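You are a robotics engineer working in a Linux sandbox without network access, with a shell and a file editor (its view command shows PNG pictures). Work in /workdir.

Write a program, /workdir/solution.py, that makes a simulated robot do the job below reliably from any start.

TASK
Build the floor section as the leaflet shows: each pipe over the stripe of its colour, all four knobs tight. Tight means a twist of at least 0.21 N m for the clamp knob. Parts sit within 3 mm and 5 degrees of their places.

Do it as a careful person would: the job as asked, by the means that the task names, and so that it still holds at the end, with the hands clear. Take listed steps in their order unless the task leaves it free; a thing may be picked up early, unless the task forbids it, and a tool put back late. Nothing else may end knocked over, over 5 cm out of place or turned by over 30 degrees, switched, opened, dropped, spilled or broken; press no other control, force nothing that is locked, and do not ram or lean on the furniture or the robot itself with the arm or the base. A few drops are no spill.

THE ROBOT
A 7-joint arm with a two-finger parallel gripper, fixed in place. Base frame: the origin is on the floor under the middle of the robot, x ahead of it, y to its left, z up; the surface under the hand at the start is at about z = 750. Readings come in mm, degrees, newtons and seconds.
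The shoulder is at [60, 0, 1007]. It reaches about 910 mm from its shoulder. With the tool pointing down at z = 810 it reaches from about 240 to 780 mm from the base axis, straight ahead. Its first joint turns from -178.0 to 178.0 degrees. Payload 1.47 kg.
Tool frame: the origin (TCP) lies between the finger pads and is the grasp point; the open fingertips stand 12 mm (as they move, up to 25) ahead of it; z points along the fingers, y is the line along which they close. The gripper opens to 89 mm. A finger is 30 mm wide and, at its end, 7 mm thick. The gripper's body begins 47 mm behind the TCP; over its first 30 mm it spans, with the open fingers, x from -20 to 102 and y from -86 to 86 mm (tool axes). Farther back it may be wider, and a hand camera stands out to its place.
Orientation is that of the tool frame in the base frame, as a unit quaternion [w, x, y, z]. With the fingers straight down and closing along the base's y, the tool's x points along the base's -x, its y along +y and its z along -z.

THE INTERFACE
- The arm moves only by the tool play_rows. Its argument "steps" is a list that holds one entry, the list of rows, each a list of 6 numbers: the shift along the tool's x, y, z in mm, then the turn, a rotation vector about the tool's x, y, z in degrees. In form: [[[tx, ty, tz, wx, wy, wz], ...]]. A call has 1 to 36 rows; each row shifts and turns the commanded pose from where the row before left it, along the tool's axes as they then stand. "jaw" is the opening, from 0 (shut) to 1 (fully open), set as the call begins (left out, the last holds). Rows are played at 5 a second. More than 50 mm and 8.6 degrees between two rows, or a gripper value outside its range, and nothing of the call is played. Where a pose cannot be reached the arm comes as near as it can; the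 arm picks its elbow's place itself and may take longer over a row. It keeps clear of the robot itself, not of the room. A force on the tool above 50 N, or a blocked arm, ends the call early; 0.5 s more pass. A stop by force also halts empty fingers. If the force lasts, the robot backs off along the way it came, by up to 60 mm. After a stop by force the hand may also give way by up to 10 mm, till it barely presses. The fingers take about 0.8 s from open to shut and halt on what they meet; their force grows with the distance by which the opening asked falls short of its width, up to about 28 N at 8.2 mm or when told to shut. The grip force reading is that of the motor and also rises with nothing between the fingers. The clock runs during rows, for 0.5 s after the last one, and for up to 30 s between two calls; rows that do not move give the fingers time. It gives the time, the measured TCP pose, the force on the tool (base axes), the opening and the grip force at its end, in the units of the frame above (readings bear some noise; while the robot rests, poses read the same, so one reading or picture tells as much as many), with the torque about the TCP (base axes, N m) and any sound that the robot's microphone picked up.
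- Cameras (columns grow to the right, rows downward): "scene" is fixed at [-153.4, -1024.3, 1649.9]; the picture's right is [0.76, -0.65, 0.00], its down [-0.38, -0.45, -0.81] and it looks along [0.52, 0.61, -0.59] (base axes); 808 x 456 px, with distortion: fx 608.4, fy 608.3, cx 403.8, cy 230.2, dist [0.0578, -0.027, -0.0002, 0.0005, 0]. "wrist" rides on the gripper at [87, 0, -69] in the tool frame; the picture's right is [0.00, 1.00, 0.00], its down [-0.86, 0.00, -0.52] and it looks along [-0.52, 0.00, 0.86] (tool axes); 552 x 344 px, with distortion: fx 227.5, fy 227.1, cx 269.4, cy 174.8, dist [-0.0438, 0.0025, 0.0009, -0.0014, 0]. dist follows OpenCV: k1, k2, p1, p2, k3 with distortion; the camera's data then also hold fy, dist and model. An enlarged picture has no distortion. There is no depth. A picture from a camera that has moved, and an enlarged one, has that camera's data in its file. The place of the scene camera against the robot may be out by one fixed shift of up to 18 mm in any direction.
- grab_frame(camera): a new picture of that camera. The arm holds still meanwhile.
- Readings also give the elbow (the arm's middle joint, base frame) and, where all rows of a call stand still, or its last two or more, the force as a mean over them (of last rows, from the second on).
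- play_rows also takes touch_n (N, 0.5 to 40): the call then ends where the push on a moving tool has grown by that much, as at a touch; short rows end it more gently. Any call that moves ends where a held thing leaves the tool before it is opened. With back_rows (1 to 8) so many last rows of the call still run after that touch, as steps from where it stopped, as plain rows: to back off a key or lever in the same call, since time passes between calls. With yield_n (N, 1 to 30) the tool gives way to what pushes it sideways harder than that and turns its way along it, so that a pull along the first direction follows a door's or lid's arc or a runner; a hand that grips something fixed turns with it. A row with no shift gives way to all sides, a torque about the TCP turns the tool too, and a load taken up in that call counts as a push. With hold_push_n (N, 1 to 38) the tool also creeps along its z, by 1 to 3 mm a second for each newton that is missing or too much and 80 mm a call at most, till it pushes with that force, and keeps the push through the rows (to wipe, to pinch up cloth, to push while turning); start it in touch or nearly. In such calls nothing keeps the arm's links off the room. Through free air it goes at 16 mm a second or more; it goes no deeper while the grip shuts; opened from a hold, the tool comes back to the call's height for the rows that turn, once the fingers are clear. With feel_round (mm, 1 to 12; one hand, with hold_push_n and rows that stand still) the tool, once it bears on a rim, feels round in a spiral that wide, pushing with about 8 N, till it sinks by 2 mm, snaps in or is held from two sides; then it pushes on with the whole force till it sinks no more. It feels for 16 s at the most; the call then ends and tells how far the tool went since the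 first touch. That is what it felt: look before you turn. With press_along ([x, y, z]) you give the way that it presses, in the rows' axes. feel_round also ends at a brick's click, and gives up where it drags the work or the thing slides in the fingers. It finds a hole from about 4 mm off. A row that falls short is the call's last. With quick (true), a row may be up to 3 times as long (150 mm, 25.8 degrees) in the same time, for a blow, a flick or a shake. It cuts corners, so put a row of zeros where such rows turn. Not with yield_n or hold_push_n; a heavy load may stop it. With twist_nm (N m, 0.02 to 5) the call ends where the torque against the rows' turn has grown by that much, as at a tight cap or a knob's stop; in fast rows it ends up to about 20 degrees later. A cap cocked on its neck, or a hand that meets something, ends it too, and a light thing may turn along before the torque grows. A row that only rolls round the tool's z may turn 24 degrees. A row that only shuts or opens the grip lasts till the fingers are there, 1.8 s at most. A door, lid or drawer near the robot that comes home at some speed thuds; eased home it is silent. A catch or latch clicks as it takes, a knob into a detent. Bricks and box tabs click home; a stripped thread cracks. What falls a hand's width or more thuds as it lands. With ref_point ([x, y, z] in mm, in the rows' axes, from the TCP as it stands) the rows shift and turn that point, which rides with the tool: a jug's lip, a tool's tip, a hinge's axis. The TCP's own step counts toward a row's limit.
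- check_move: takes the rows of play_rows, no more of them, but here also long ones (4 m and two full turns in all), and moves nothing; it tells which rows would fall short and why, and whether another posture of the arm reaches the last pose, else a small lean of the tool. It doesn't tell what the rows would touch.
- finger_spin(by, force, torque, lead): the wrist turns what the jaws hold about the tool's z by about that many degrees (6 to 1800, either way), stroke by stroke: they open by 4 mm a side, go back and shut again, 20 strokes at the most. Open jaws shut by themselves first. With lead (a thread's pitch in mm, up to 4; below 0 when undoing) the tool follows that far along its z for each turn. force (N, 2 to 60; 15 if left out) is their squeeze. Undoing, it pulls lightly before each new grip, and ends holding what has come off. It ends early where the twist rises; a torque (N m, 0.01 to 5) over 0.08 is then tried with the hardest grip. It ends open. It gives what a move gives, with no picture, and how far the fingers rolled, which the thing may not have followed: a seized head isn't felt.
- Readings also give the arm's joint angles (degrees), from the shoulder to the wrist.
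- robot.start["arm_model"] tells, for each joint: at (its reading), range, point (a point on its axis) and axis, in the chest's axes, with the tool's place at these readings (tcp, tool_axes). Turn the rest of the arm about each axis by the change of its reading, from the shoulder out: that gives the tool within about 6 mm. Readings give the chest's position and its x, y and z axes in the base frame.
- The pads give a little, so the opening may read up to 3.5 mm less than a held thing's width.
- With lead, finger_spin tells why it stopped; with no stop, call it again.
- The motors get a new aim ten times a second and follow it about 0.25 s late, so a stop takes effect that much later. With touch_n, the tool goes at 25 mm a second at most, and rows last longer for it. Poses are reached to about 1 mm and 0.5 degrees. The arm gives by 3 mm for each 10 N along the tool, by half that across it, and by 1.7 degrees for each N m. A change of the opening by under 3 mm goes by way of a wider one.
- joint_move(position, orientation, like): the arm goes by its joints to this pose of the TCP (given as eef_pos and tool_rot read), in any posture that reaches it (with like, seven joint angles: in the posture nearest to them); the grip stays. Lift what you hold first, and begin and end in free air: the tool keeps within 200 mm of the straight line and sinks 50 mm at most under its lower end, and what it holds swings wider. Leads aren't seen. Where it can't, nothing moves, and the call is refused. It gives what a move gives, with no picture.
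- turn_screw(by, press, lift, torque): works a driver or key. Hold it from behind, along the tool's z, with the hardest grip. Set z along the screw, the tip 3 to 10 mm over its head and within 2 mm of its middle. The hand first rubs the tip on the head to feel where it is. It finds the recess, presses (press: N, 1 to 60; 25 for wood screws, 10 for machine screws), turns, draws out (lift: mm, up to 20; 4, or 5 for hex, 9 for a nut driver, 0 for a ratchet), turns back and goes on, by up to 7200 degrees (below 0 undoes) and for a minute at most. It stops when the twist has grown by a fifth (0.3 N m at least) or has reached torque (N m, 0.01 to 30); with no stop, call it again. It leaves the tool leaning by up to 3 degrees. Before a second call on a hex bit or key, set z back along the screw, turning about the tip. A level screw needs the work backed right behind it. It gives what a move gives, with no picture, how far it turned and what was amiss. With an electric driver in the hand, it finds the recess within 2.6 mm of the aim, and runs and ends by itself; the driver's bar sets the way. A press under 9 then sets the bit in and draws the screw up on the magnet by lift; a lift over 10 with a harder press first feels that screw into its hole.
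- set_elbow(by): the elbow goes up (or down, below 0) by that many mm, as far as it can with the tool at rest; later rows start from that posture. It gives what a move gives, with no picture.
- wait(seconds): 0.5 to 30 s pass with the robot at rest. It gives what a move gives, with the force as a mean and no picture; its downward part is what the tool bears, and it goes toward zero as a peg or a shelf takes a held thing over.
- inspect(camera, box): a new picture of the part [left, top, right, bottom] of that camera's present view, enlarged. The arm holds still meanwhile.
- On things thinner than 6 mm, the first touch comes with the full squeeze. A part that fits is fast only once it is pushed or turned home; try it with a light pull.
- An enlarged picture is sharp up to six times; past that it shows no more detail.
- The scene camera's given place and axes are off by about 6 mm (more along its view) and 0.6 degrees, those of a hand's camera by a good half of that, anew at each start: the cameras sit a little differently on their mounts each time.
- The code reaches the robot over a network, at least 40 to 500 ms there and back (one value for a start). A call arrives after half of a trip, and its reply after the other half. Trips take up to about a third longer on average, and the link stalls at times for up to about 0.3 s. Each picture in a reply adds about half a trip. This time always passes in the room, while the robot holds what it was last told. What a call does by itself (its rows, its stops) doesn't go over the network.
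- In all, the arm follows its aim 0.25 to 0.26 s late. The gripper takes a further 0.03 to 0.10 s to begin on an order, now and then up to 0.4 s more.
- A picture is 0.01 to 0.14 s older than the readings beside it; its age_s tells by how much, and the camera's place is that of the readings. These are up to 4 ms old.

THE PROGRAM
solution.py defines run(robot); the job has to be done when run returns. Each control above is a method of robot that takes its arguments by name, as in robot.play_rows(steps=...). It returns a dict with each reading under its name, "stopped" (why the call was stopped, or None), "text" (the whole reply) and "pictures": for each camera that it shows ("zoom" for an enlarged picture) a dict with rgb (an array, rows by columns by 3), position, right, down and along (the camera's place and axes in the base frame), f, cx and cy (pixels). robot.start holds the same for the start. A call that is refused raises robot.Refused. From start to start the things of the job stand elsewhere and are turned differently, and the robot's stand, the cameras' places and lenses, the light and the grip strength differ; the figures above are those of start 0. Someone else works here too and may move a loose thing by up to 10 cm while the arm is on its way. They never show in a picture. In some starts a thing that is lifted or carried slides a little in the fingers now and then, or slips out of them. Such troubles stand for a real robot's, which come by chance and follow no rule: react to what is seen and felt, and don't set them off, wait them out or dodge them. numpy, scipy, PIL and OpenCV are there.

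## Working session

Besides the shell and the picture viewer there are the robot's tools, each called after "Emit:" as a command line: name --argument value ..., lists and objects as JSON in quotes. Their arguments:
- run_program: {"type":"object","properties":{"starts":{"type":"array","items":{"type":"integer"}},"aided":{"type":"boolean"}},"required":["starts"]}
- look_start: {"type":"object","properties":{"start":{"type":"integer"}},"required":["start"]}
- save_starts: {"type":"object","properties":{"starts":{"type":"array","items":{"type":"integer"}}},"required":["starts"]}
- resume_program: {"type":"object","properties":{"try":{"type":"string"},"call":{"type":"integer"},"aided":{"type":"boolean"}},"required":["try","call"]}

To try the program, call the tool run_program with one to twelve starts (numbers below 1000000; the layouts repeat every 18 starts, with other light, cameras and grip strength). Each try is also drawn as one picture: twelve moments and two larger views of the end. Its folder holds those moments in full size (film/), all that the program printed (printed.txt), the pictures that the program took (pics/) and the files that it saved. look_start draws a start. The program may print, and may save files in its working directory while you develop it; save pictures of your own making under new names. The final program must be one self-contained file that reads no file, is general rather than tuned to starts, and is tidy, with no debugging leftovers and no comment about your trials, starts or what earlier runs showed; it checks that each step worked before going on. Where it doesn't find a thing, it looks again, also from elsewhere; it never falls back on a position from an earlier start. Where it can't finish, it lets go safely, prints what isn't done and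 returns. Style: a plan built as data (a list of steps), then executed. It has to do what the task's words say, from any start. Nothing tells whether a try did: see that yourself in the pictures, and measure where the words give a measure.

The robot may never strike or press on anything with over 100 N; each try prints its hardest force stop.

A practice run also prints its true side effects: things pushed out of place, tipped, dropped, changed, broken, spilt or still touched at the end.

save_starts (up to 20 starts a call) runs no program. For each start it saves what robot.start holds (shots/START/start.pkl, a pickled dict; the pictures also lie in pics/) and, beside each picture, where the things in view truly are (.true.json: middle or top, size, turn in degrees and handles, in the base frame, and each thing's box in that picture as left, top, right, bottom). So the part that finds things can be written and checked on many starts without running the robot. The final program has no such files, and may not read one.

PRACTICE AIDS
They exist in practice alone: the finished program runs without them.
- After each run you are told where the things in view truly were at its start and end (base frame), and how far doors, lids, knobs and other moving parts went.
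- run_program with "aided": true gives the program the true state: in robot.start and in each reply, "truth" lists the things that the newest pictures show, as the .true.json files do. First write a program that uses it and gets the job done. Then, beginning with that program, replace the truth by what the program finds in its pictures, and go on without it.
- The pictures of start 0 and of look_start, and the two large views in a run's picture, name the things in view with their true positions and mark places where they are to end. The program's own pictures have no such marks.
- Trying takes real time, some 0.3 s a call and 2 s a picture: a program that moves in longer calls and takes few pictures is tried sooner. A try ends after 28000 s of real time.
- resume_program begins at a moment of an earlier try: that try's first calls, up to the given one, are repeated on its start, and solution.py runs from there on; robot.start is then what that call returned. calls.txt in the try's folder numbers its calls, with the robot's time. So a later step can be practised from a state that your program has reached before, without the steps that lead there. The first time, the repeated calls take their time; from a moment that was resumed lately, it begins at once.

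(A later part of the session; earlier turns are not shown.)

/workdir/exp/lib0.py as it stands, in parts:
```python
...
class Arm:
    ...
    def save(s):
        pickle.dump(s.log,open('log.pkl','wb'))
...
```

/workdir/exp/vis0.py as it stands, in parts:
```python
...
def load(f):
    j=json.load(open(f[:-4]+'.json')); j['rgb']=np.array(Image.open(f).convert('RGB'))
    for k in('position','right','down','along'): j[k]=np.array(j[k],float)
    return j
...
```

```bash
cd /workdir; cat > src/00_head.py <<'EOF'
"""Builds the floor section: dowels, joists, pipes, guards, battens and clamp knobs.

The hand camera is calibrated on the stripes of the base, the table is surveyed, and a plan
(a list of steps, one for each part) is built and carried out. Lengths are mm, angles degrees.
"""
import itertools
import math
from dataclasses import dataclass, field

import cv2
import numpy as np
from scipy.optimize import least_squares
from scipy.spatial.transform import Rotation

UP = np.array([0.0, 0.0, 1.0])


class Trouble(Exception):
    """An attempt went wrong; the message says what was seen or felt."""


# ----------------------------------------------------------------------------- geometry

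def frame(position=(0, 0, 0), rotation=np.eye(3)):
    result = np.eye(4)
    result[:3, :3], result[:3, 3] = rotation, position
    return result


def turn(vector):
    """The rotation matrix of a rotation vector in degrees."""
    return cv2.Rodrigues(np.radians(np.asarray(vector, float)))[0]


def turn_of(rotation):
    return Rotation.from_matrix(rotation).as_rotvec(degrees=True)


def level(position, yaw=0.0):
    return frame(position, turn([0, 0, yaw]))


def pointing(heading, tilt=0.0):
    """Tool axes: fingers down, camera toward `heading`, leaning by `tilt` toward the camera."""
    return turn([0, 0, heading]) @ np.diag([1.0, -1.0, -1.0]) @ turn([0, tilt, 0])


def shifted(pose, vector):
    return frame(pose[:3, 3] + vector, pose[:3, :3])


def apply(pose, points):
    return np.asarray(points, float) @ pose[:3, :3].T + pose[:3, 3]


def inverse(pose):
    return frame(-pose[:3, 3] @ pose[:3, :3], pose[:3, :3].T)


def yaw_of(pose):
    return math.degrees(math.atan2(pose[1, 0], pose[0, 0]))


def wrap(angle, period=360.0):
    return (angle + period / 2) % period - period / 2


def length(vector):
    return float(np.linalg.norm(vector))


def unit(vectors):
    return vectors / np.maximum(np.linalg.norm(vectors, axis=-1, keepdims=True), 1e-9)


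def apart(a, b):
    """The horizontal distance between two poses."""
    return length(a[:2, 3] - b[:2, 3])


def corners(low, high):
    return np.array(list(itertools.product(*zip(low, high))), float)


def ring(radius, z, middle=(0, 0), count=24):
    """A closed anticlockwise circle."""
    angle = np.linspace(0, 2 * math.pi, count + 1)
    return np.c_[middle[0] + radius * np.cos(angle), middle[1] + radius * np.sin(angle), 0 * angle + z]


def rectangle(x0, x1, y0, y1, z):
    """A closed anticlockwise rectangle."""
    return np.array([[x0, y0, z], [x1, y0, z], [x1, y1, z], [x0, y1, z], [x0, y0, z]], float)


class Box:
    """A solid block, from `low` to `high` in the axes of `pose`."""

    def __init__(self, pose, low, high):
        self.pose = pose @ frame(np.add(low, high) / 2)
        self.half = np.subtract(high, low) / 2

    def distance(self, points):
        """Signed distances of points from the surface."""
        out = np.abs(apply(inverse(self.pose), points)) - self.half
        return np.linalg.norm(np.maximum(out, 0), axis=-1) + np.minimum(out.max(axis=-1), 0)

    def hides(self, eye, points):
        back = inverse(self.pose)
        start = apply(back, eye)
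        ray = apply(back, points) - start + 1e-9
        one, two = (-self.half - start) / ray, (self.half - start) / ray
        enter, leave = np.minimum(one, two).max(axis=-1), np.maximum(one, two).min(axis=-1)
        return (enter < leave) & (enter < 0.99) & (leave > 0)

EOF
cat > src/20_vision.py <<'EOF'

# ----------------------------------------------------------------------------- seeing

# Tints: weights on log red, green and blue, by which a part stands out from what is behind it.
LIGHT = np.array([0.4, 0.4, 0.2])
PALE = np.array([1.0, 0.0, 0.0])
WOODY = np.array([1.0, 0.0, -1.0])
RUDDY = np.array([1.0, -1.0, 0.0]) * 1.5
BLUISH = -WOODY
FAINT = 0.05  # the least step in tint that counts as an edge


def sample(image, spots):
    """The image at the spots (..., n, 2); NaN outside it."""
    grid = spots.reshape(-1, spots.shape[-2], 2).astype(np.float32)
    parts = [cv2.remap(image, grid[i:i + 30000], None, cv2.INTER_LINEAR, borderValue=(np.nan,) * 4)
             for i in range(0, len(grid), 30000)]
    return np.concatenate(parts).reshape(spots.shape[:-1] + image.shape[2:])


class View:
    """An undistorted picture in log colour, with the place of its camera."""

    def __init__(self, picture, mount_error):
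        axes = np.c_[picture["right"], picture["down"], picture["along"]]
        self.given = frame(picture["position"], Rotation.from_matrix(axes).as_matrix())
        self.focal, self.centre = picture["f"], np.array([picture["cx"], picture["cy"]])
        self.image = np.log(cv2.GaussianBlur(picture["rgb"].astype(np.float32), (0, 0), 0.6) + 12)
        self.correct(mount_error)

    def correct(self, mount_error):
        self.camera = self.given @ frame(mount_error[:3], turn(mount_error[3:]))
        self.eye = self.camera[:3, 3]

    def project(self, points):
        seen = (points - self.eye) @ self.camera[:3, :3]
        return seen[..., :2] / np.maximum(seen[..., 2:], 1.0) * self.focal + self.centre

    def ground(self, spots, z):
        """Where the rays through the spots meet the level z."""
        flat = (np.asarray(spots, float) - self.centre) / self.focal
        rays = np.concatenate([flat, np.ones_like(flat[..., :1])], axis=-1) @ self.camera[:3, :3].T
        return self.eye + rays * (z - self.eye[2]) / np.minimum(rays[..., 2:], -0.05)

    def scale(self, point):
        """Pixels for each mm at that point."""
        return self.focal / max((point - self.eye) @ self.camera[:3, 2], 1.0)

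    def colour(self, points):
        return sample(self.image, self.project(np.atleast_2d(points)))

    def shows(self, point):
        return bool(np.isfinite(self.colour(point)).all())

    def blank(self, points):
        """Ignores what lies behind the convex body with these corners."""
        mask = np.zeros(self.image.shape[:2], np.uint8)
        cv2.fillConvexPoly(mask, cv2.convexHull(np.round(self.project(points)).astype(np.int32)), 1)
        self.image[mask > 0] = np.nan


class Look:
    """How a part shows in pictures: a convex silhouette, and lines on faces that look up.

    A line is (corners, tint, crease): the part is the stronger in `tint` on the line's left, or in
    `crease` where the side face under the line is in view. With `either`, any step counts.
    """

    def __init__(self, lines=(), body=None, tint=None, either=False, spacing=4.0):
        self.body, self.tint, self.either, self.spacing = body, tint, either, spacing
        rows = [np.r_[a + (b - a) * t, np.cross(unit(b - a), UP), tint, crease]
                for path, tint, crease in lines for a, b in zip(path, path[1:]) for t in self.steps(a, b)]
        self.marks = np.reshape(rows, (-1, 4, 3))

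    def steps(self, a, b):
        count = max(1, round(length(b - a) / self.spacing))
        return (np.arange(count) + 0.5) / count

    def edges(self, view, pose):
        """Edge points in the part's axes, their outward normals in the picture, and their tints."""
        points, outward, tints, creases = self.marks.transpose(1, 0, 2)
        toward = apply(inverse(pose), view.eye) - points
        tints = np.where(((toward * outward).sum(axis=1) > 0.12 * np.abs(toward[:, 2]))[:, None], creases, tints)
        spots = view.project(apply(pose, points))
        along = unit(view.project(apply(pose, points + np.cross(UP, outward))) - spots)
        facing = toward[:, 2] > 0
        found = [(points[facing], (along[:, ::-1] * [-1, 1])[facing], tints[facing])]
        if self.body is not None:
            spots = view.project(apply(pose, self.body))
            order = cv2.convexHull(spots.astype(np.float32), returnPoints=False).ravel()
            scale = view.scale(pose[:3, 3])
            sides = np.roll(spots[order], -1, axis=0) - spots[order]
            reach = np.r_[0, np.cumsum(np.linalg.norm(sides, axis=1))]
            count = int(np.clip(reach[-1] / scale / self.spacing, 24, 160))
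            at = np.interp((np.arange(count) + 0.5) / count * reach[-1], reach, np.arange(len(reach)))
            side, share = at.astype(int), (at % 1)[:, None]
            points = self.body[order[side]] * (1 - share) + self.body[np.roll(order, -1)[side]] * share
            found.append((points, unit(sides[side])[:, ::-1] * [1, -1], np.tile(self.tint, (count, 1))))
        return [np.concatenate(column) for column in zip(*found)]

    def visible(self, view, pose, screens):
        points, normals, tints = self.edges(view, pose)
        world = apply(pose, points)
        keep = np.ones(len(points), bool)
        for box in screens:
            keep &= ~box.hides(view.eye, world)
        return points[keep], normals[keep], tints[keep]

    def contrast(self, view, spots, normals, tints, width):
        step = ((sample(view.image, spots - normals * width) - sample(view.image, spots + normals * width))
                * tints).sum(axis=-1)
        return np.abs(step) if self.either else step


def nudged(pose, twist, axes=np.eye(3)):
    """The pose shifted and turned about its own middle, along the given axes."""
    return frame(pose[:3, 3] + axes @ twist[:3], turn(axes @ twist[3:]) @ pose[:3, :3])


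def sweep(views, look, pose, twists, width, axes=np.eye(3), screens=()):
    """How well the edges of the part fit at each of the twists of the pose, `width` mm being forgiven."""
    rotations = Rotation.from_rotvec(twists[:, 3:] @ axes.T, degrees=True).as_matrix() @ pose[:3, :3]
    places = pose[:3, 3] + twists[:, :3] @ axes.T
    total, count = np.zeros(len(twists)), np.zeros(len(twists))
    for view in views:
        points, normals, tints = look.visible(view, pose, screens)
        if len(points):
            spots = view.project(points @ rotations.transpose(0, 2, 1) + places[:, None])
            step = look.contrast(view, spots, normals, tints, max(1.2, width * view.scale(pose[:3, 3])))
            total += np.nansum(step / (np.abs(step) + 3 * FAINT), axis=1)
            count += np.isfinite(step).sum(axis=1)
    return total / np.maximum(count, max(0.6 * count.max(), 1))


def lattice(spans, steps):
    """All twists within the spans, so many steps apart."""
    ranges = [np.arange(-round(span / step), round(span / step) + 1) * step for span, step in zip(spans, steps)]
    return np.stack(np.meshgrid(*ranges, indexing="ij"), axis=-1).reshape(-1, 6).astype(float)


def trace(view, look, pose, reach, screens=()):
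    """Finds the part's edges within `reach` mm of where they are expected.

    Gives the points, their normals, the spots found and whether each edge was there at all.
    """
    points, normals, tints = look.visible(view, pose, screens)
    if not len(points):
        return points, normals, normals, np.zeros(0, bool)
    scale = view.scale(pose[:3, 3])
    reach, width = max(reach * scale, 2.0), max(1.0, 0.35 * scale)
    offsets = np.linspace(-reach, reach, 2 * min(math.ceil(2 * reach), 30) + 1)
    spots = view.project(apply(pose, points))
    step = look.contrast(view, spots + normals * offsets[:, None, None], normals, tints, width).T
    seen = np.isfinite(step).all(axis=1)
    step = np.nan_to_num(step)
    best = (step * (1 - 0.4 * (offsets / reach) ** 2)).argmax(axis=1)
    height = step[np.arange(len(step)), best]
    weight = np.maximum(step - 0.7 * height[:, None], 0) * (np.abs(offsets - offsets[best, None]) <= width + 0.6)
    offset = weight @ offsets / np.maximum(weight.sum(axis=1), 1e-9)
    sharp = (height > FAINT) & (np.minimum(step[:, 0], step[:, -1]) < 0.7 * height)
    sharp &= (best > 0) & (best < len(offsets) - 1)
    return points[seen], normals[seen], (spots + normals * offset[:, None])[seen], sharp[seen]


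def misfit(view, pose, traced):
    points, normals, spots, sharp = traced
    return ((view.project(apply(pose, points)) - spots) * normals).sum(axis=1)[sharp]


@dataclass
class Fit:
    pose: np.ndarray
    support: float  # the share of the edges in view that were found in their places
    count: int      # how many edge points were in view


def settle(views, look, pose, freedom, reach=2.0, axes=np.eye(3), screens=()):
    """Fits the pose to the edges. `freedom` tells how far it is free along and about each axis."""
    freedom = np.asarray(freedom, float)
    free = np.flatnonzero(freedom)
    basis, first, amounts = np.diag(freedom)[:, free], pose, np.zeros(len(free))
    scales = [view.scale(pose[:3, 3]) for view in views]
    slack = [max(0.35, 0.6 / scale) * scale for scale in scales]

    def errors(trial, traces):
        moved = nudged(first, basis @ trial, axes)
        return np.concatenate([misfit(view, moved, traced) / give for view, traced, give in zip(views, traces, slack)])

    for near in (reach, (reach + 1) / 2, 1.0):
        traces = [trace(view, look, pose, near, screens) for view in views]
        for _ in range(4):
            now = errors(amounts, traces)
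            slope = np.stack([(errors(amounts + 0.01 * e, traces) - now) / 0.01 for e in np.eye(len(free))], axis=1)
            weighted = slope.T / (1 + (now / near) ** 2) ** 2
            amounts -= np.linalg.solve(weighted @ slope + 4 * np.eye(len(free)), weighted @ now + 4 * amounts)
        pose = nudged(first, basis @ amounts, axes)
    count = sum(len(traced[0]) for traced in traces)
    return Fit(pose, float((np.abs(errors(amounts, traces)) < 1.8).sum() / max(count, 1)), count)


def locate(views, look, pose, spans, steps, axes=np.eye(3), screens=(), freedom=None):
    """Searches round the pose, then fits the best place."""
    twists = lattice(spans, steps)
    width = max(step for span, step in zip(spans[:3], steps) if span) * 0.7
    best = twists[sweep(views, look, pose, twists, width, axes, screens).argmax()]
    return settle(views, look, nudged(pose, best, axes), spans if freedom is None else freedom,
                  max(1.5, 1.5 * width), axes, screens)

EOF
cat > exp/meas.py <<'EOF'
import sys,glob,pickle,json
exec(open('/workdir/src/00_head.py').read()+open('/workdir/src/20_vision.py').read())
from vis0 import load
from PIL import Image
np.set_printoptions(suppress=True,linewidth=200,precision=2)
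BASE=Look([(rectangle(-100,100,y,y+12,0),-np.array([0,1.,0]),-np.array([0,1.,0])) for y in(-24,12)],spacing=3)
def calibrate(views,pose):
    err=np.zeros(6)
    for reach in (5,2,1,1):
        for v in views: v.correct(err)
        tr=[trace(v,BASE,pose,reach) for v in views]
        def res(x):
            for v in views: v.correct(x[:6])
            P=nudged(pose,np.r_[x[6:9],0,0,x[9]])
            return np.concatenate([misfit(v,P,t)+x[10] for v,t in zip(views,tr)]+[x[:3]/3,x[3:6]/.35])
        x=least_squares(res,np.r_[err,np.zeros(5)],loss='soft_l1',f_scale=.5).x
        r=res(x); err=x[:6]; pose=nudged(pose,np.r_[x[6:9],0,0,x[9]])
    return err,pose,np.median(abs(r)),x[10]
def truth(i):
    T=[]
    for c in ('scene','wrist'):
        for t in json.load(open(f'/workdir/shots/{i}/pics/000_{c}.true.json'))['things']:
            if not any(t['name']==u['name'] and t['centre']==u['centre'] for u in T): T.append(t)
    return T
RUNS={int(d.split('start')[1]):d for d in glob.glob('/workdir/runs/00[78]_*')}
if __name__=='__main__':
  cal={}
  for i,d in sorted(RUNS.items()):
    V=[View(load(f),np.zeros(6)) for f in sorted(glob.glob(d+'/pics/*zoom.png'))[:4]]
    b=truth(i)[0]; err,P,r,bias=calibrate(V,level(b['centre'][:2]+[774],b['yaw']))
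    m=pickle.load(open(d+'/meta.pkl','rb'))
    mount=np.mean([(inverse(p['T'])@v.camera)[:3,3] for p,v in zip(m,V)],0)
    print(i,err,P[:3,3]-(b['centre'][:2]+[750]),round(yaw_of(P)-b['yaw'],2),round(r,3),round(bias,2),mount)
    cal[i]=(err,P)
  pickle.dump(cal,open('/workdir/exp/cal.pkl','wb'))
EOF
cd exp; time python3 meas.py
```

```text
0 [-0.52  0.32 -0.23 -0.07 -0.16  0.16] [-1.37 -0.31 25.64] -0.31 0.067 -0.4 [ 86.21  -0.59 -69.81]
1 [ 6.13 -0.1   0.69  0.16  0.3  -0.15] [ 1.56  0.56 29.8 ] 0.28 0.086 -0.44 [ 86.86   5.97 -68.68]
2 [ 2.74  3.97 -3.69 -0.15  0.01 -0.22] [ 3.58  3.98 36.36] -0.21 0.111 -0.24 [ 84.61   2.77 -74.69]
3 [ 0.38  3.79  2.58  0.1  -0.03 -0.16] [-0.97 -0.33 28.08] 0.04 0.081 -0.35 [ 81.88   0.52 -69.23]
4 [0.32 0.42 1.19 0.   0.48 0.09] [ 1.31  0.66 27.55] 0.4 0.086 -0.33 [ 86.09   0.23 -68.66]
5 [ 3.84 -1.04 -0.8   0.4  -0.29 -0.04] [ 1.34 -1.35 27.04] -0.47 0.097 -0.28 [ 88.14   4.33 -69.63]
6 [-0.54  0.73 -4.72  0.34  0.14  0.11] [ 1.98 -0.81 27.9 ] -0.24 0.084 -0.17 [ 88.85  -0.27 -73.82]
7 [ 0.83  5.82 -2.29 -0.03  0.04 -0.03] [ 0.39 -0.72 28.34] 0.15 0.082 -0.37 [ 83.4    1.1  -74.27]
8 [ 2.22 -2.57 -3.99  0.04  0.07  0.11] [-1.48  0.58 27.42] -0.53 0.092 -0.24 [ 90.63   2.04 -71.11]
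9 [-2.97 -0.4  -7.83 -0.01  0.27  0.63] [ 2.05 -4.4  32.9 ] -0.98 0.059 -0.1 [ 90.76  -3.18 -75.89]
10 [-0.85 -0.13 -2.   -0.18  0.01 -0.12] [ 0.44 -1.1  26.97] -0.31 0.116 -0.59 [ 87.9   -0.58 -70.91]
11 [-0.91  0.37  1.48 -0.04  0.06  0.04] [-0.72 -1.16 28.68] 0.59 0.08 -0.41 [ 85.24  -0.44 -68.27]
14 [ 0.03 -0.73 -3.88 -0.12  0.1   0.17] [-0.92  0.28 26.87] 0.08 0.088 -0.22 [ 89.22  -0.02 -72.32]
15 [ 1.67  2.55 -3.73  0.11  0.05 -0.27] [-0.08 -1.85 27.62] 0.49 0.09 -0.5 [ 86.68   2.08 -73.97]
16 [ 0.8   2.58 -6.47  0.13 -0.1  -0.07] [-1.46 -1.6  28.25] 0.14 0.062 -0.12 [ 87.56   1.28 -76.74]
real	0m2.352s
user	0m3.941s
sys	0m0.108s
```

```bash
cd /workdir/exp; cat > meas2.py <<'EOF'
from meas import *
cal=pickle.load(open('cal.pkl','rb'))
for i,d in sorted(RUNS.items()):
    err,P=cal[i]; fs=sorted(glob.glob(d+'/pics/*zoom.png'))
    V=[View(load(f),err) for f in fs]
    m=pickle.load(open(d+'/meta.pkl','rb'))
    b=truth(i)[0]
    print(i,'mount sd',np.std([(inverse(p['T'])@v.camera)[:3,3] for p,v in zip(m,V)],0),end=' ')
    for k in (0,1,2,3,len(V)-1):
        f=settle([V[k]],BASE,P,[20,20,20,0,0,5],reach=4)
        print(f.pose[:3,3]-P[:3,3],round(f.support,2),end=' ')
    print()
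EOF
python3 meas2.py
```

```text
0 mount sd [0.65 0.4  0.4 ] [ 0.75 -0.55 -3.82] 1.0 [-0.2  -0.07 -0.75] 1.0 [ 0.33 -0.97 -2.22] 1.0 [ 0.15  0.14 -0.9 ] 1.0 [-1.19  0.81 -3.96] 1.0 
1 mount sd [0.7  0.6  0.44] [-0.19 -1.32 -5.5 ] 1.0 [-0.28 -0.27 -0.76] 1.0 [ 0.06 -0.39 -1.65] 0.99 [ 0.18  1.22 -1.72] 0.99 [-3.22  0.08 -4.89] 1.0 
2 mount sd [0.82 0.62 0.42] [ 3.17  0.31 -0.2 ] 0.01 [-0.52  0.87 -0.73] 0.01 [-7.69 -0.87 -1.16] 0.96 [ 0.06  0.03 -0.36] 1.0 [ 3.04  1.63 -0.35] 0.03 
3 mount sd [0.47 0.42 0.34] [-0.36 -0.04 -3.46] 1.0 [-0.19  0.03 -0.69] 1.0 [ 0.15 -0.53 -1.29] 0.99 [ 0.15  0.5  -1.06] 1.0 [-1.28  0.58 -3.74] 1.0 
4 mount sd [0.56 0.48 0.27] [-0.46  0.19 -3.36] 1.0 [-0.12  0.03 -0.43] 1.0 [ 0.12 -0.26 -0.95] 1.0 [ 0.13  0.29 -0.88] 1.0 [-0.92 -0.1  -3.4 ] 1.0 
5 mount sd [0.76 0.91 0.56] [ 0.22  0.02 -2.52] 1.0 [-0.17 -0.15 -0.42] 1.0 [ 0.08 -0.01 -0.9 ] 1.0 [ 0.11  0.44 -0.63] 1.0 [-1.24  0.8  -2.89] 1.0 
6 mount sd [0.74 0.72 0.54] [-0.09  0.17 -1.62] 1.0 [-0.13  0.01 -0.4 ] 1.0 [ 0.08 -0.08 -0.71] 1.0 [ 0.02 -0.09 -0.06] 1.0 [-0.72  0.35 -1.79] 1.0 
7 mount sd [0.57 0.6  0.26] [-0.38 -0.18 -3.39] 1.0 [-0.19 -0.03 -0.72] 1.0 [ 0.24 -1.01 -2.22] 1.0 [ 0.19  0.88 -1.43] 1.0 [-1.72  0.33 -4.13] 1.0 
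8 mount sd [0.67 0.54 0.76] [ 0.2  -0.56 -2.23] 1.0 [-0.15 -0.07 -0.48] 1.0 [ 0.07 -0.07 -0.7 ] 1.0 [ 0.05  0.06 -0.29] 1.0 [-0.78  0.73 -2.2 ] 1.0 
9 mount sd [0.55 0.56 0.24] [-0.06  0.87 -0.71] 0.9 [-0.09 -0.   -0.28] 0.89 [0.1  0.   0.02] 0.1 [ 0.03 -0.03 -0.23] 1.0 [-3.06  2.12  0.23] 0.89 
10 mount sd [0.65 0.61 0.29] [ 1.36  1.79 -8.26] 0.84 [-0.4  -0.12 -1.47] 1.0 [ 0.4  -1.07 -2.93] 0.91 [ 0.35  1.58 -2.81] 0.96 [-2.21 -0.26 -7.27] 0.98 
11 mount sd [0.61 0.56 0.3 ] [ 0.23  0.87 -4.24] 1.0 [-0.28 -0.08 -0.96] 1.0 [ 0.15 -0.13 -1.04] 1.0 [ 0.22  0.76 -1.36] 1.0 [-1.68 -0.63 -4.57] 1.0 
14 mount sd [0.49 0.46 0.43] [-0.09 -0.27 -2.21] 1.0 [-0.13 -0.07 -0.4 ] 1.0 [ 0.05 -0.1  -0.44] 1.0 [ 0.05  0.27 -0.42] 1.0 [-0.62  1.13 -2.37] 1.0 
15 mount sd [0.71 0.91 0.34] [-0.55  0.16 -6.44] 1.0 [-0.28  0.1  -1.05] 1.0 [ 0.36 -1.5  -2.8 ] 0.99 [ 0.25  0.26 -1.54] 1.0 [-2.26  0.11 -5.67] 1.0 
16 mount sd [0.77 0.67 0.38] [ 0.01  0.03 -1.31] 1.0 [-0.04 -0.01 -0.14] 1.0 [ 0.03 -0.01 -0.26] 1.0 [ 0.06  0.2  -0.47] 1.0 [ 0.31  0.74 -1.78] 1.0 
```

```bash
cd /workdir; python3 - <<'EOF'
s=open('src/20_vision.py').read()
s=s.replace('''        self.image = np.log(cv2.GaussianBlur(picture["rgb"].astype(np.float32), (0, 0), 0.6) + 12)''','''        self.image = cv2.GaussianBlur(picture["rgb"].astype(np.float32), (0, 0), 0.6) + 12''')
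s=s.replace("An undistorted picture in log colour, with","An undistorted picture, with")
s=s.replace('''        return sample(self.image, self.project(np.atleast_2d(points)))''','''        """The log colour at the points."""
        return np.log(sample(self.image, self.project(np.atleast_2d(points))))''')
s=s.replace('''    def contrast(self, view, spots, normals, tints, width):
        step = ((sample(view.image, spots - normals * width) - sample(view.image, spots + normals * width))
                * tints).sum(axis=-1)
''','''    def contrast(self, view, spots, normals, tints, width, profile=False):
        """The relative step in tint across each edge; along a profile, one brightness serves for all."""
        inner, outer = sample(view.image, spots - normals * width), sample(view.image, spots + normals * width)
        mean = (inner + outer) / 2
        step = ((inner - outer) / (mean.mean(axis=0) if profile else mean) * tints).sum(axis=-1)
''')
s=s.replace("normals, tints, width).T","normals, tints, width, True).T")
open('src/20_vision.py','w').write(s)
s=open('exp/meas.py').read()
s=s.replace('''    for reach in (5,2,1,1):
        for v in views: v.correct(err)
        tr=[trace(v,BASE,pose,reach) for v in views]''','''    own=[locate([v],BASE,pose,[14,14,0,0,0,2],[1.5,1.5,1,1,1,1],freedom=[9,9,9,0,0,3]).pose for v in views]
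    for reach in (1.5,1,1):
        for v in views: v.correct(err)
        tr=[trace(v,BASE,o,reach) for v,o in zip(views,own)]''')
s=s.replace("np.r_[x[6:9],0,0,x[9]])\n    return","np.r_[x[6:9],0,0,x[9]]); own=[pose]*len(views)\n    return").replace("[774]","[776]")
open('exp/meas.py','w').write(s)
EOF
cd exp; python3 meas.py; python3 meas2.py | cut -c1-150
```

```text
0 [-0.52  0.33 -0.27 -0.07 -0.16  0.16] [-1.37 -0.31 25.65] -0.31 0.056 -0.17 [ 86.23  -0.6  -69.85]
1 [ 6.1  -0.14  0.68  0.15  0.31 -0.17] [ 1.56  0.56 29.79] 0.3 0.081 -0.2 [ 86.9    5.94 -68.67]
2 [ 6.02 -3.64  1.66  0.25  0.04  0.12] [-2.15 -0.14 27.18] -0.45 0.052 -0.07 [ 88.35   6.04 -66.18]
3 [ 0.39  3.86  2.5   0.1  -0.04 -0.14] [-0.98 -0.33 28.16] 0.03 0.063 -0.13 [ 81.86   0.54 -69.33]
4 [0.35 0.42 1.19 0.   0.47 0.09] [ 1.3   0.65 27.52] 0.4 0.065 -0.12 [ 86.09   0.27 -68.66]
5 [ 3.87 -1.27 -0.57  0.38 -0.3  -0.03] [ 1.32 -1.35 26.75] -0.49 0.056 -0.09 [ 88.22   4.36 -69.32]
6 [-0.52  0.71 -4.69  0.34  0.13  0.11] [ 1.98 -0.82 27.87] -0.24 0.051 -0.04 [ 88.86  -0.25 -73.79]
7 [ 0.84  5.93 -2.4  -0.02  0.04 -0.03] [ 0.39 -0.73 28.47] 0.15 0.071 -0.15 [ 83.37   1.11 -74.42]
8 [ 2.25 -2.68 -3.84  0.04  0.06  0.13] [-1.49  0.57 27.23] -0.55 0.045 -0.07 [ 90.65   2.07 -70.93]
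9 [ 2.28  1.95 -4.54  0.04  0.48  0.37] [-1.78  1.18 30.9 ] -0.65 0.053 -0.0 [ 87.05   2.08 -74.29]
10 [-0.87 -0.05 -2.1  -0.17  0.02 -0.13] [ 0.44 -1.11 27.06] -0.3 0.05 -0.29 [ 87.88  -0.61 -71.04]
11 [-0.91  0.44  1.38 -0.03  0.06  0.04] [-0.72 -1.17 28.77] 0.59 0.072 -0.18 [ 85.22  -0.44 -68.39]
14 [ 0.02 -0.96 -3.58 -0.13  0.1   0.2 ] [-0.93  0.27 26.52] 0.05 0.046 -0.06 [ 89.26  -0.03 -71.94]
15 [ 1.65  2.59 -3.78  0.12  0.06 -0.28] [-0.08 -1.85 27.66] 0.5 0.052 -0.24 [ 86.66   2.06 -74.03]
16 [ 0.78  2.51 -6.4   0.12 -0.1  -0.06] [-1.47 -1.6  28.17] 0.14 0.051 -0.02 [ 87.58   1.25 -76.64]
0 mount sd [0.65 0.4  0.4 ] [ 0.23 -0.18 -1.35] 1.0 [-0.06 -0.06 -0.2 ] 1.0 [ 0.08 -0.3  -0.68] 1.0 [ 0.03  0.12 -0.33] 1.0 [-0.46  0.83 -1.28] 1.0 
1 mount sd [0.7  0.6  0.44] [-0.   -0.4  -2.27] 1.0 [-0.09 -0.27 -0.29] 1.0 [ 0.02  0.06 -0.4 ] 1.0 [ 0.06  0.38 -0.38] 1.0 [-2.08 -0.01 -2.07] 1.0 
2 mount sd [0.82 0.62 0.42] [-0.08 -0.15 -0.81] 1.0 [-0.19 -0.08 -0.61] 1.0 [-0.01 -0.03  0.08] 1.0 [-0.06  0.15  0.36] 1.0 [-0.46  1.15 -0.11] 1.0 
3 mount sd [0.47 0.42 0.33] [-0.16  0.03 -1.29] 1.0 [-0.09  0.02 -0.31] 1.0 [ 0.02 -0.11 -0.23] 1.0 [ 0.02  0.1  -0.24] 1.0 [-0.71  0.63 -1.62] 1.0 
4 mount sd [0.56 0.48 0.27] [-0.21  0.02 -1.36] 1.0 [-0.02  0.03 -0.06] 1.0 [ 0.03 -0.12 -0.32] 1.0 [ 0.04  0.22 -0.37] 1.0 [-0.33 -0.04 -1.44] 1.0 
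5 mount sd [0.76 0.91 0.56] [ 0.1   0.03 -0.98] 1.0 [-0.05 -0.15 -0.09] 1.0 [ 0.05  0.07 -0.37] 1.0 [ 0.06  0.24 -0.13] 1.0 [-0.55  0.88 -1.09] 1.0 
6 mount sd [0.74 0.72 0.54] [-0.04  0.14 -0.58] 1.0 [-0.06  0.02 -0.18] 1.0 [ 0.04 -0.04 -0.37] 1.0 [-0.01 -0.08  0.14] 1.0 [-0.35  0.35 -0.67] 1.0 
7 mount sd [0.57 0.6  0.26] [-0.16 -0.04 -1.28] 1.0 [-0.08 -0.02 -0.26] 1.0 [ 0.06 -0.32 -0.67] 1.0 [ 0.05  0.4  -0.44] 1.0 [-1.1   0.32 -1.77] 1.0 
8 mount sd [0.67 0.54 0.76] [ 0.05 -0.15 -0.7 ] 1.0 [-0.06 -0.05 -0.18] 1.0 [ 0.02 -0.   -0.3 ] 1.0 [0.   0.05 0.  ] 1.0 [-0.26  0.84 -0.72] 1.0 
9 mount sd [0.55 0.56 0.24] [-0.03  0.36 -0.23] 1.0 [ 0.01 -0.06  0.05] 1.0 [ 0.01  0.08 -0.14] 1.0 [ 0.02 -0.08 -0.07] 1.0 [-1.57  1.33 -0.  ] 1.0 
10 mount sd [0.65 0.61 0.29] [ 0.42  0.77 -2.88] 1.0 [-0.17 -0.09 -0.55] 1.0 [ 0.08 -0.06 -0.73] 1.0 [ 0.13  0.66 -1.13] 0.99 [-1.08 -0.2  -2.99] 1.0 
11 mount sd [0.61 0.56 0.3 ] [ 0.03  0.36 -1.4 ] 1.0 [-0.16 -0.08 -0.5 ] 1.0 [ 0.04 -0.02 -0.33] 1.0 [ 0.04  0.18 -0.23] 1.0 [-1.04 -0.58 -2.23] 1.0 
14 mount sd [0.49 0.46 0.43] [-0.03 -0.08 -0.89] 1.0 [-0.05 -0.06 -0.15] 1.0 [ 0.   -0.05 -0.08] 1.0 [ 0.02  0.18 -0.11] 1.0 [-0.09  1.18 -1.  ] 1.0 
15 mount sd [0.71 0.91 0.34] [-0.23 -0.13 -2.36] 1.0 [-0.11  0.11 -0.35] 1.0 [ 0.08 -0.45 -0.69] 1.0 [ 0.06  0.12 -0.55] 1.0 [-1.34 -0.   -2.25] 1.0 
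16 mount sd [0.77 0.67 0.38] [ 0.01  0.02 -0.33] 1.0 [ 0.01 -0.01  0.05] 1.0 [ 0.01  0.02 -0.02] 1.0 [ 0.04  0.12 -0.24] 1.0 [ 0.65  0.73 -0.75] 1.0 
```

```bash
cd /workdir; python3 - <<'EOF'
s=open('src/20_vision.py').read()
s=s.replace('''cv2.GaussianBlur(picture["rgb"].astype(np.float32), (0, 0), 0.6) + 12''','''cv2.GaussianBlur((picture["rgb"].astype(np.float32) + 12) ** GAMMA, (0, 0), 0.6)''')
s=s.replace("np.atleast_2d(points))))","np.atleast_2d(points)))) / GAMMA")
s=s.replace("* tints).sum(axis=-1)\n        return np.abs","* tints).sum(axis=-1) / GAMMA\n        return np.abs")
s=s.replace("FAINT = 0.05","GAMMA = 2.0\nFAINT = 0.05")
open('src/20_vision.py','w').write(s)
EOF
cd exp; python3 meas.py | cut -c1-100; cat > meas3.py <<'EOF'
from meas import *
cal=pickle.load(open('cal.pkl','rb')); err,P=cal[0]
def orth(f,c,yaw,w,h,z,res,err=err):
    p=load(f); v=View(p,err)
    u,t=np.meshgrid((np.arange(int(w/res))-w/res/2+.5)*res,-(np.arange(int(h/res))-h/res/2+.5)*res)
    m=v.project(apply(level([c[0],c[1],z],yaw),np.stack([u,t,0*u],-1))).astype(np.float32)
    im=cv2.remap(p['rgb'],m,None,cv2.INTER_CUBIC)
    for k in np.arange(-(w//20)*10,w/2,10): cv2.line(im,(int((k+w/2)/res),0),(int((k+w/2)/res),14 if k%50==0 else 6),(0,255,255))
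    for k in np.arange(-(h//20)*10,h/2,10): cv2.line(im,(0,int((k+h/2)/res)),(14 if k%50==0 else 6,int((k+h/2)/res)),(0,255,255))
    return im
def tri(obs,err=err):
    A=[];b=[]
    for f,uv in obs:
        v=View(load(f),err); d=unit(v.ground(np.array(uv),0)-v.eye); M=np.eye(3)-np.outer(d,d); A.append(M); b.append(M@v.eye)
    return np.linalg.lstsq(np.vstack(A),np.concatenate(b),rcond=None)[0]
if __name__=='__main__':
    D='/workdir/runs/006_start0/pics/%03d_zoom.png'
    W=Image.new('RGB',(1600,640))
    W.paste(Image.fromarray(orth(D%5,(541,167),4,200,50,813,.25)),(0,0))
    W.paste(Image.fromarray(orth(D%2,(541,167),4,200,50,813,.25)),(800,0))
    W.paste(Image.fromarray(orth(D%17,(515,-256),-4,320,64,768,.4)),(0,200))
    W.paste(Image.fromarray(orth(D%22,(485,-413),-5,100,56,768.5,.2)),(0,360))
    v=View(load(D%12),err); k=tri([(D%12,(354,221)),(D%7,(117,332))]); print('knob ring top',k)
    W.paste(Image.fromarray(orth(D%12,k,0,44,44,k[2],.1)),(800,200))
    W.save('/workdir/pics/m.png')
EOF
python3 meas3.py
```

```text
0 [-0.58  0.32 -0.32 -0.08 -0.14  0.14] [-1.37 -0.31 25.7 ] -0.28 0.038 -0.04 [ 86.26  -0.65 -69.89]
1 [ 6.04 -0.25  0.68  0.13  0.32 -0.18] [ 1.56  0.56 29.76] 0.31 0.073 -0.05 [ 86.99   5.88 -68.62]
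2 [ 6.01 -3.58  1.63  0.26  0.04  0.09] [-2.15 -0.14 27.22] -0.42 0.049 -0.01 [ 88.32   6.03 -66.24]
3 [ 0.37  3.94  2.42  0.11 -0.04 -0.13] [-0.97 -0.34 28.27] 0.01 0.041 -0.03 [ 81.83   0.51 -69.45]
4 [0.35 0.49 1.11 0.01 0.48 0.08] [ 1.3   0.65 27.61] 0.41 0.044 -0.02 [ 86.07   0.27 -68.77]
5 [ 3.86 -1.44 -0.37  0.36 -0.3  -0.03] [ 1.32 -1.35 26.54] -0.49 0.047 -0.02 [ 88.26   4.35 -69.06]
6 [-0.53  0.74 -4.73  0.34  0.14  0.1 ] [ 1.98 -0.82 27.91] -0.23 0.05 -0.01 [ 88.85  -0.26 -73.84]
7 [ 0.82  5.69 -2.12 -0.04  0.03 -0.01] [ 0.39 -0.73 28.14] 0.13 0.048 -0.03 [ 83.43   1.09 -74.06]
8 [ 2.28 -2.75 -3.71  0.04  0.05  0.14] [-1.5   0.57 27.09] -0.56 0.042 -0.01 [ 90.64   2.09 -70.79]
9 [ 2.28  1.92 -4.48  0.05  0.49  0.36] [-1.79  1.18 30.83] -0.63 0.053 0.0 [ 87.04   2.07 -74.22]
10 [-0.84  0.15 -2.34 -0.15  0.02 -0.13] [ 0.45 -1.11 27.34] -0.3 0.067 -0.09 [ 87.83  -0.58 -71.35]
11 [-0.91  0.49  1.35 -0.03  0.06  0.03] [-0.72 -1.18 28.8 ] 0.6 0.051 -0.04 [ 85.2   -0.44 -68.44]
14 [ 0.04 -1.02 -3.48 -0.13  0.09  0.21] [-0.93  0.27 26.4 ] 0.04 0.045 -0.01 [ 89.26  -0.02 -71.82]
15 [ 1.68  2.63 -3.8   0.12  0.06 -0.3 ] [-0.08 -1.84 27.68] 0.52 0.06 -0.07 [ 86.64   2.09 -74.07]
16 [ 0.76  2.58 -6.49  0.13 -0.09 -0.06] [-1.46 -1.6  28.27] 0.14 0.052 -0.01 [ 87.56   1.24 -76.75]
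knob ring top [418.92 264.95 770.13]
```

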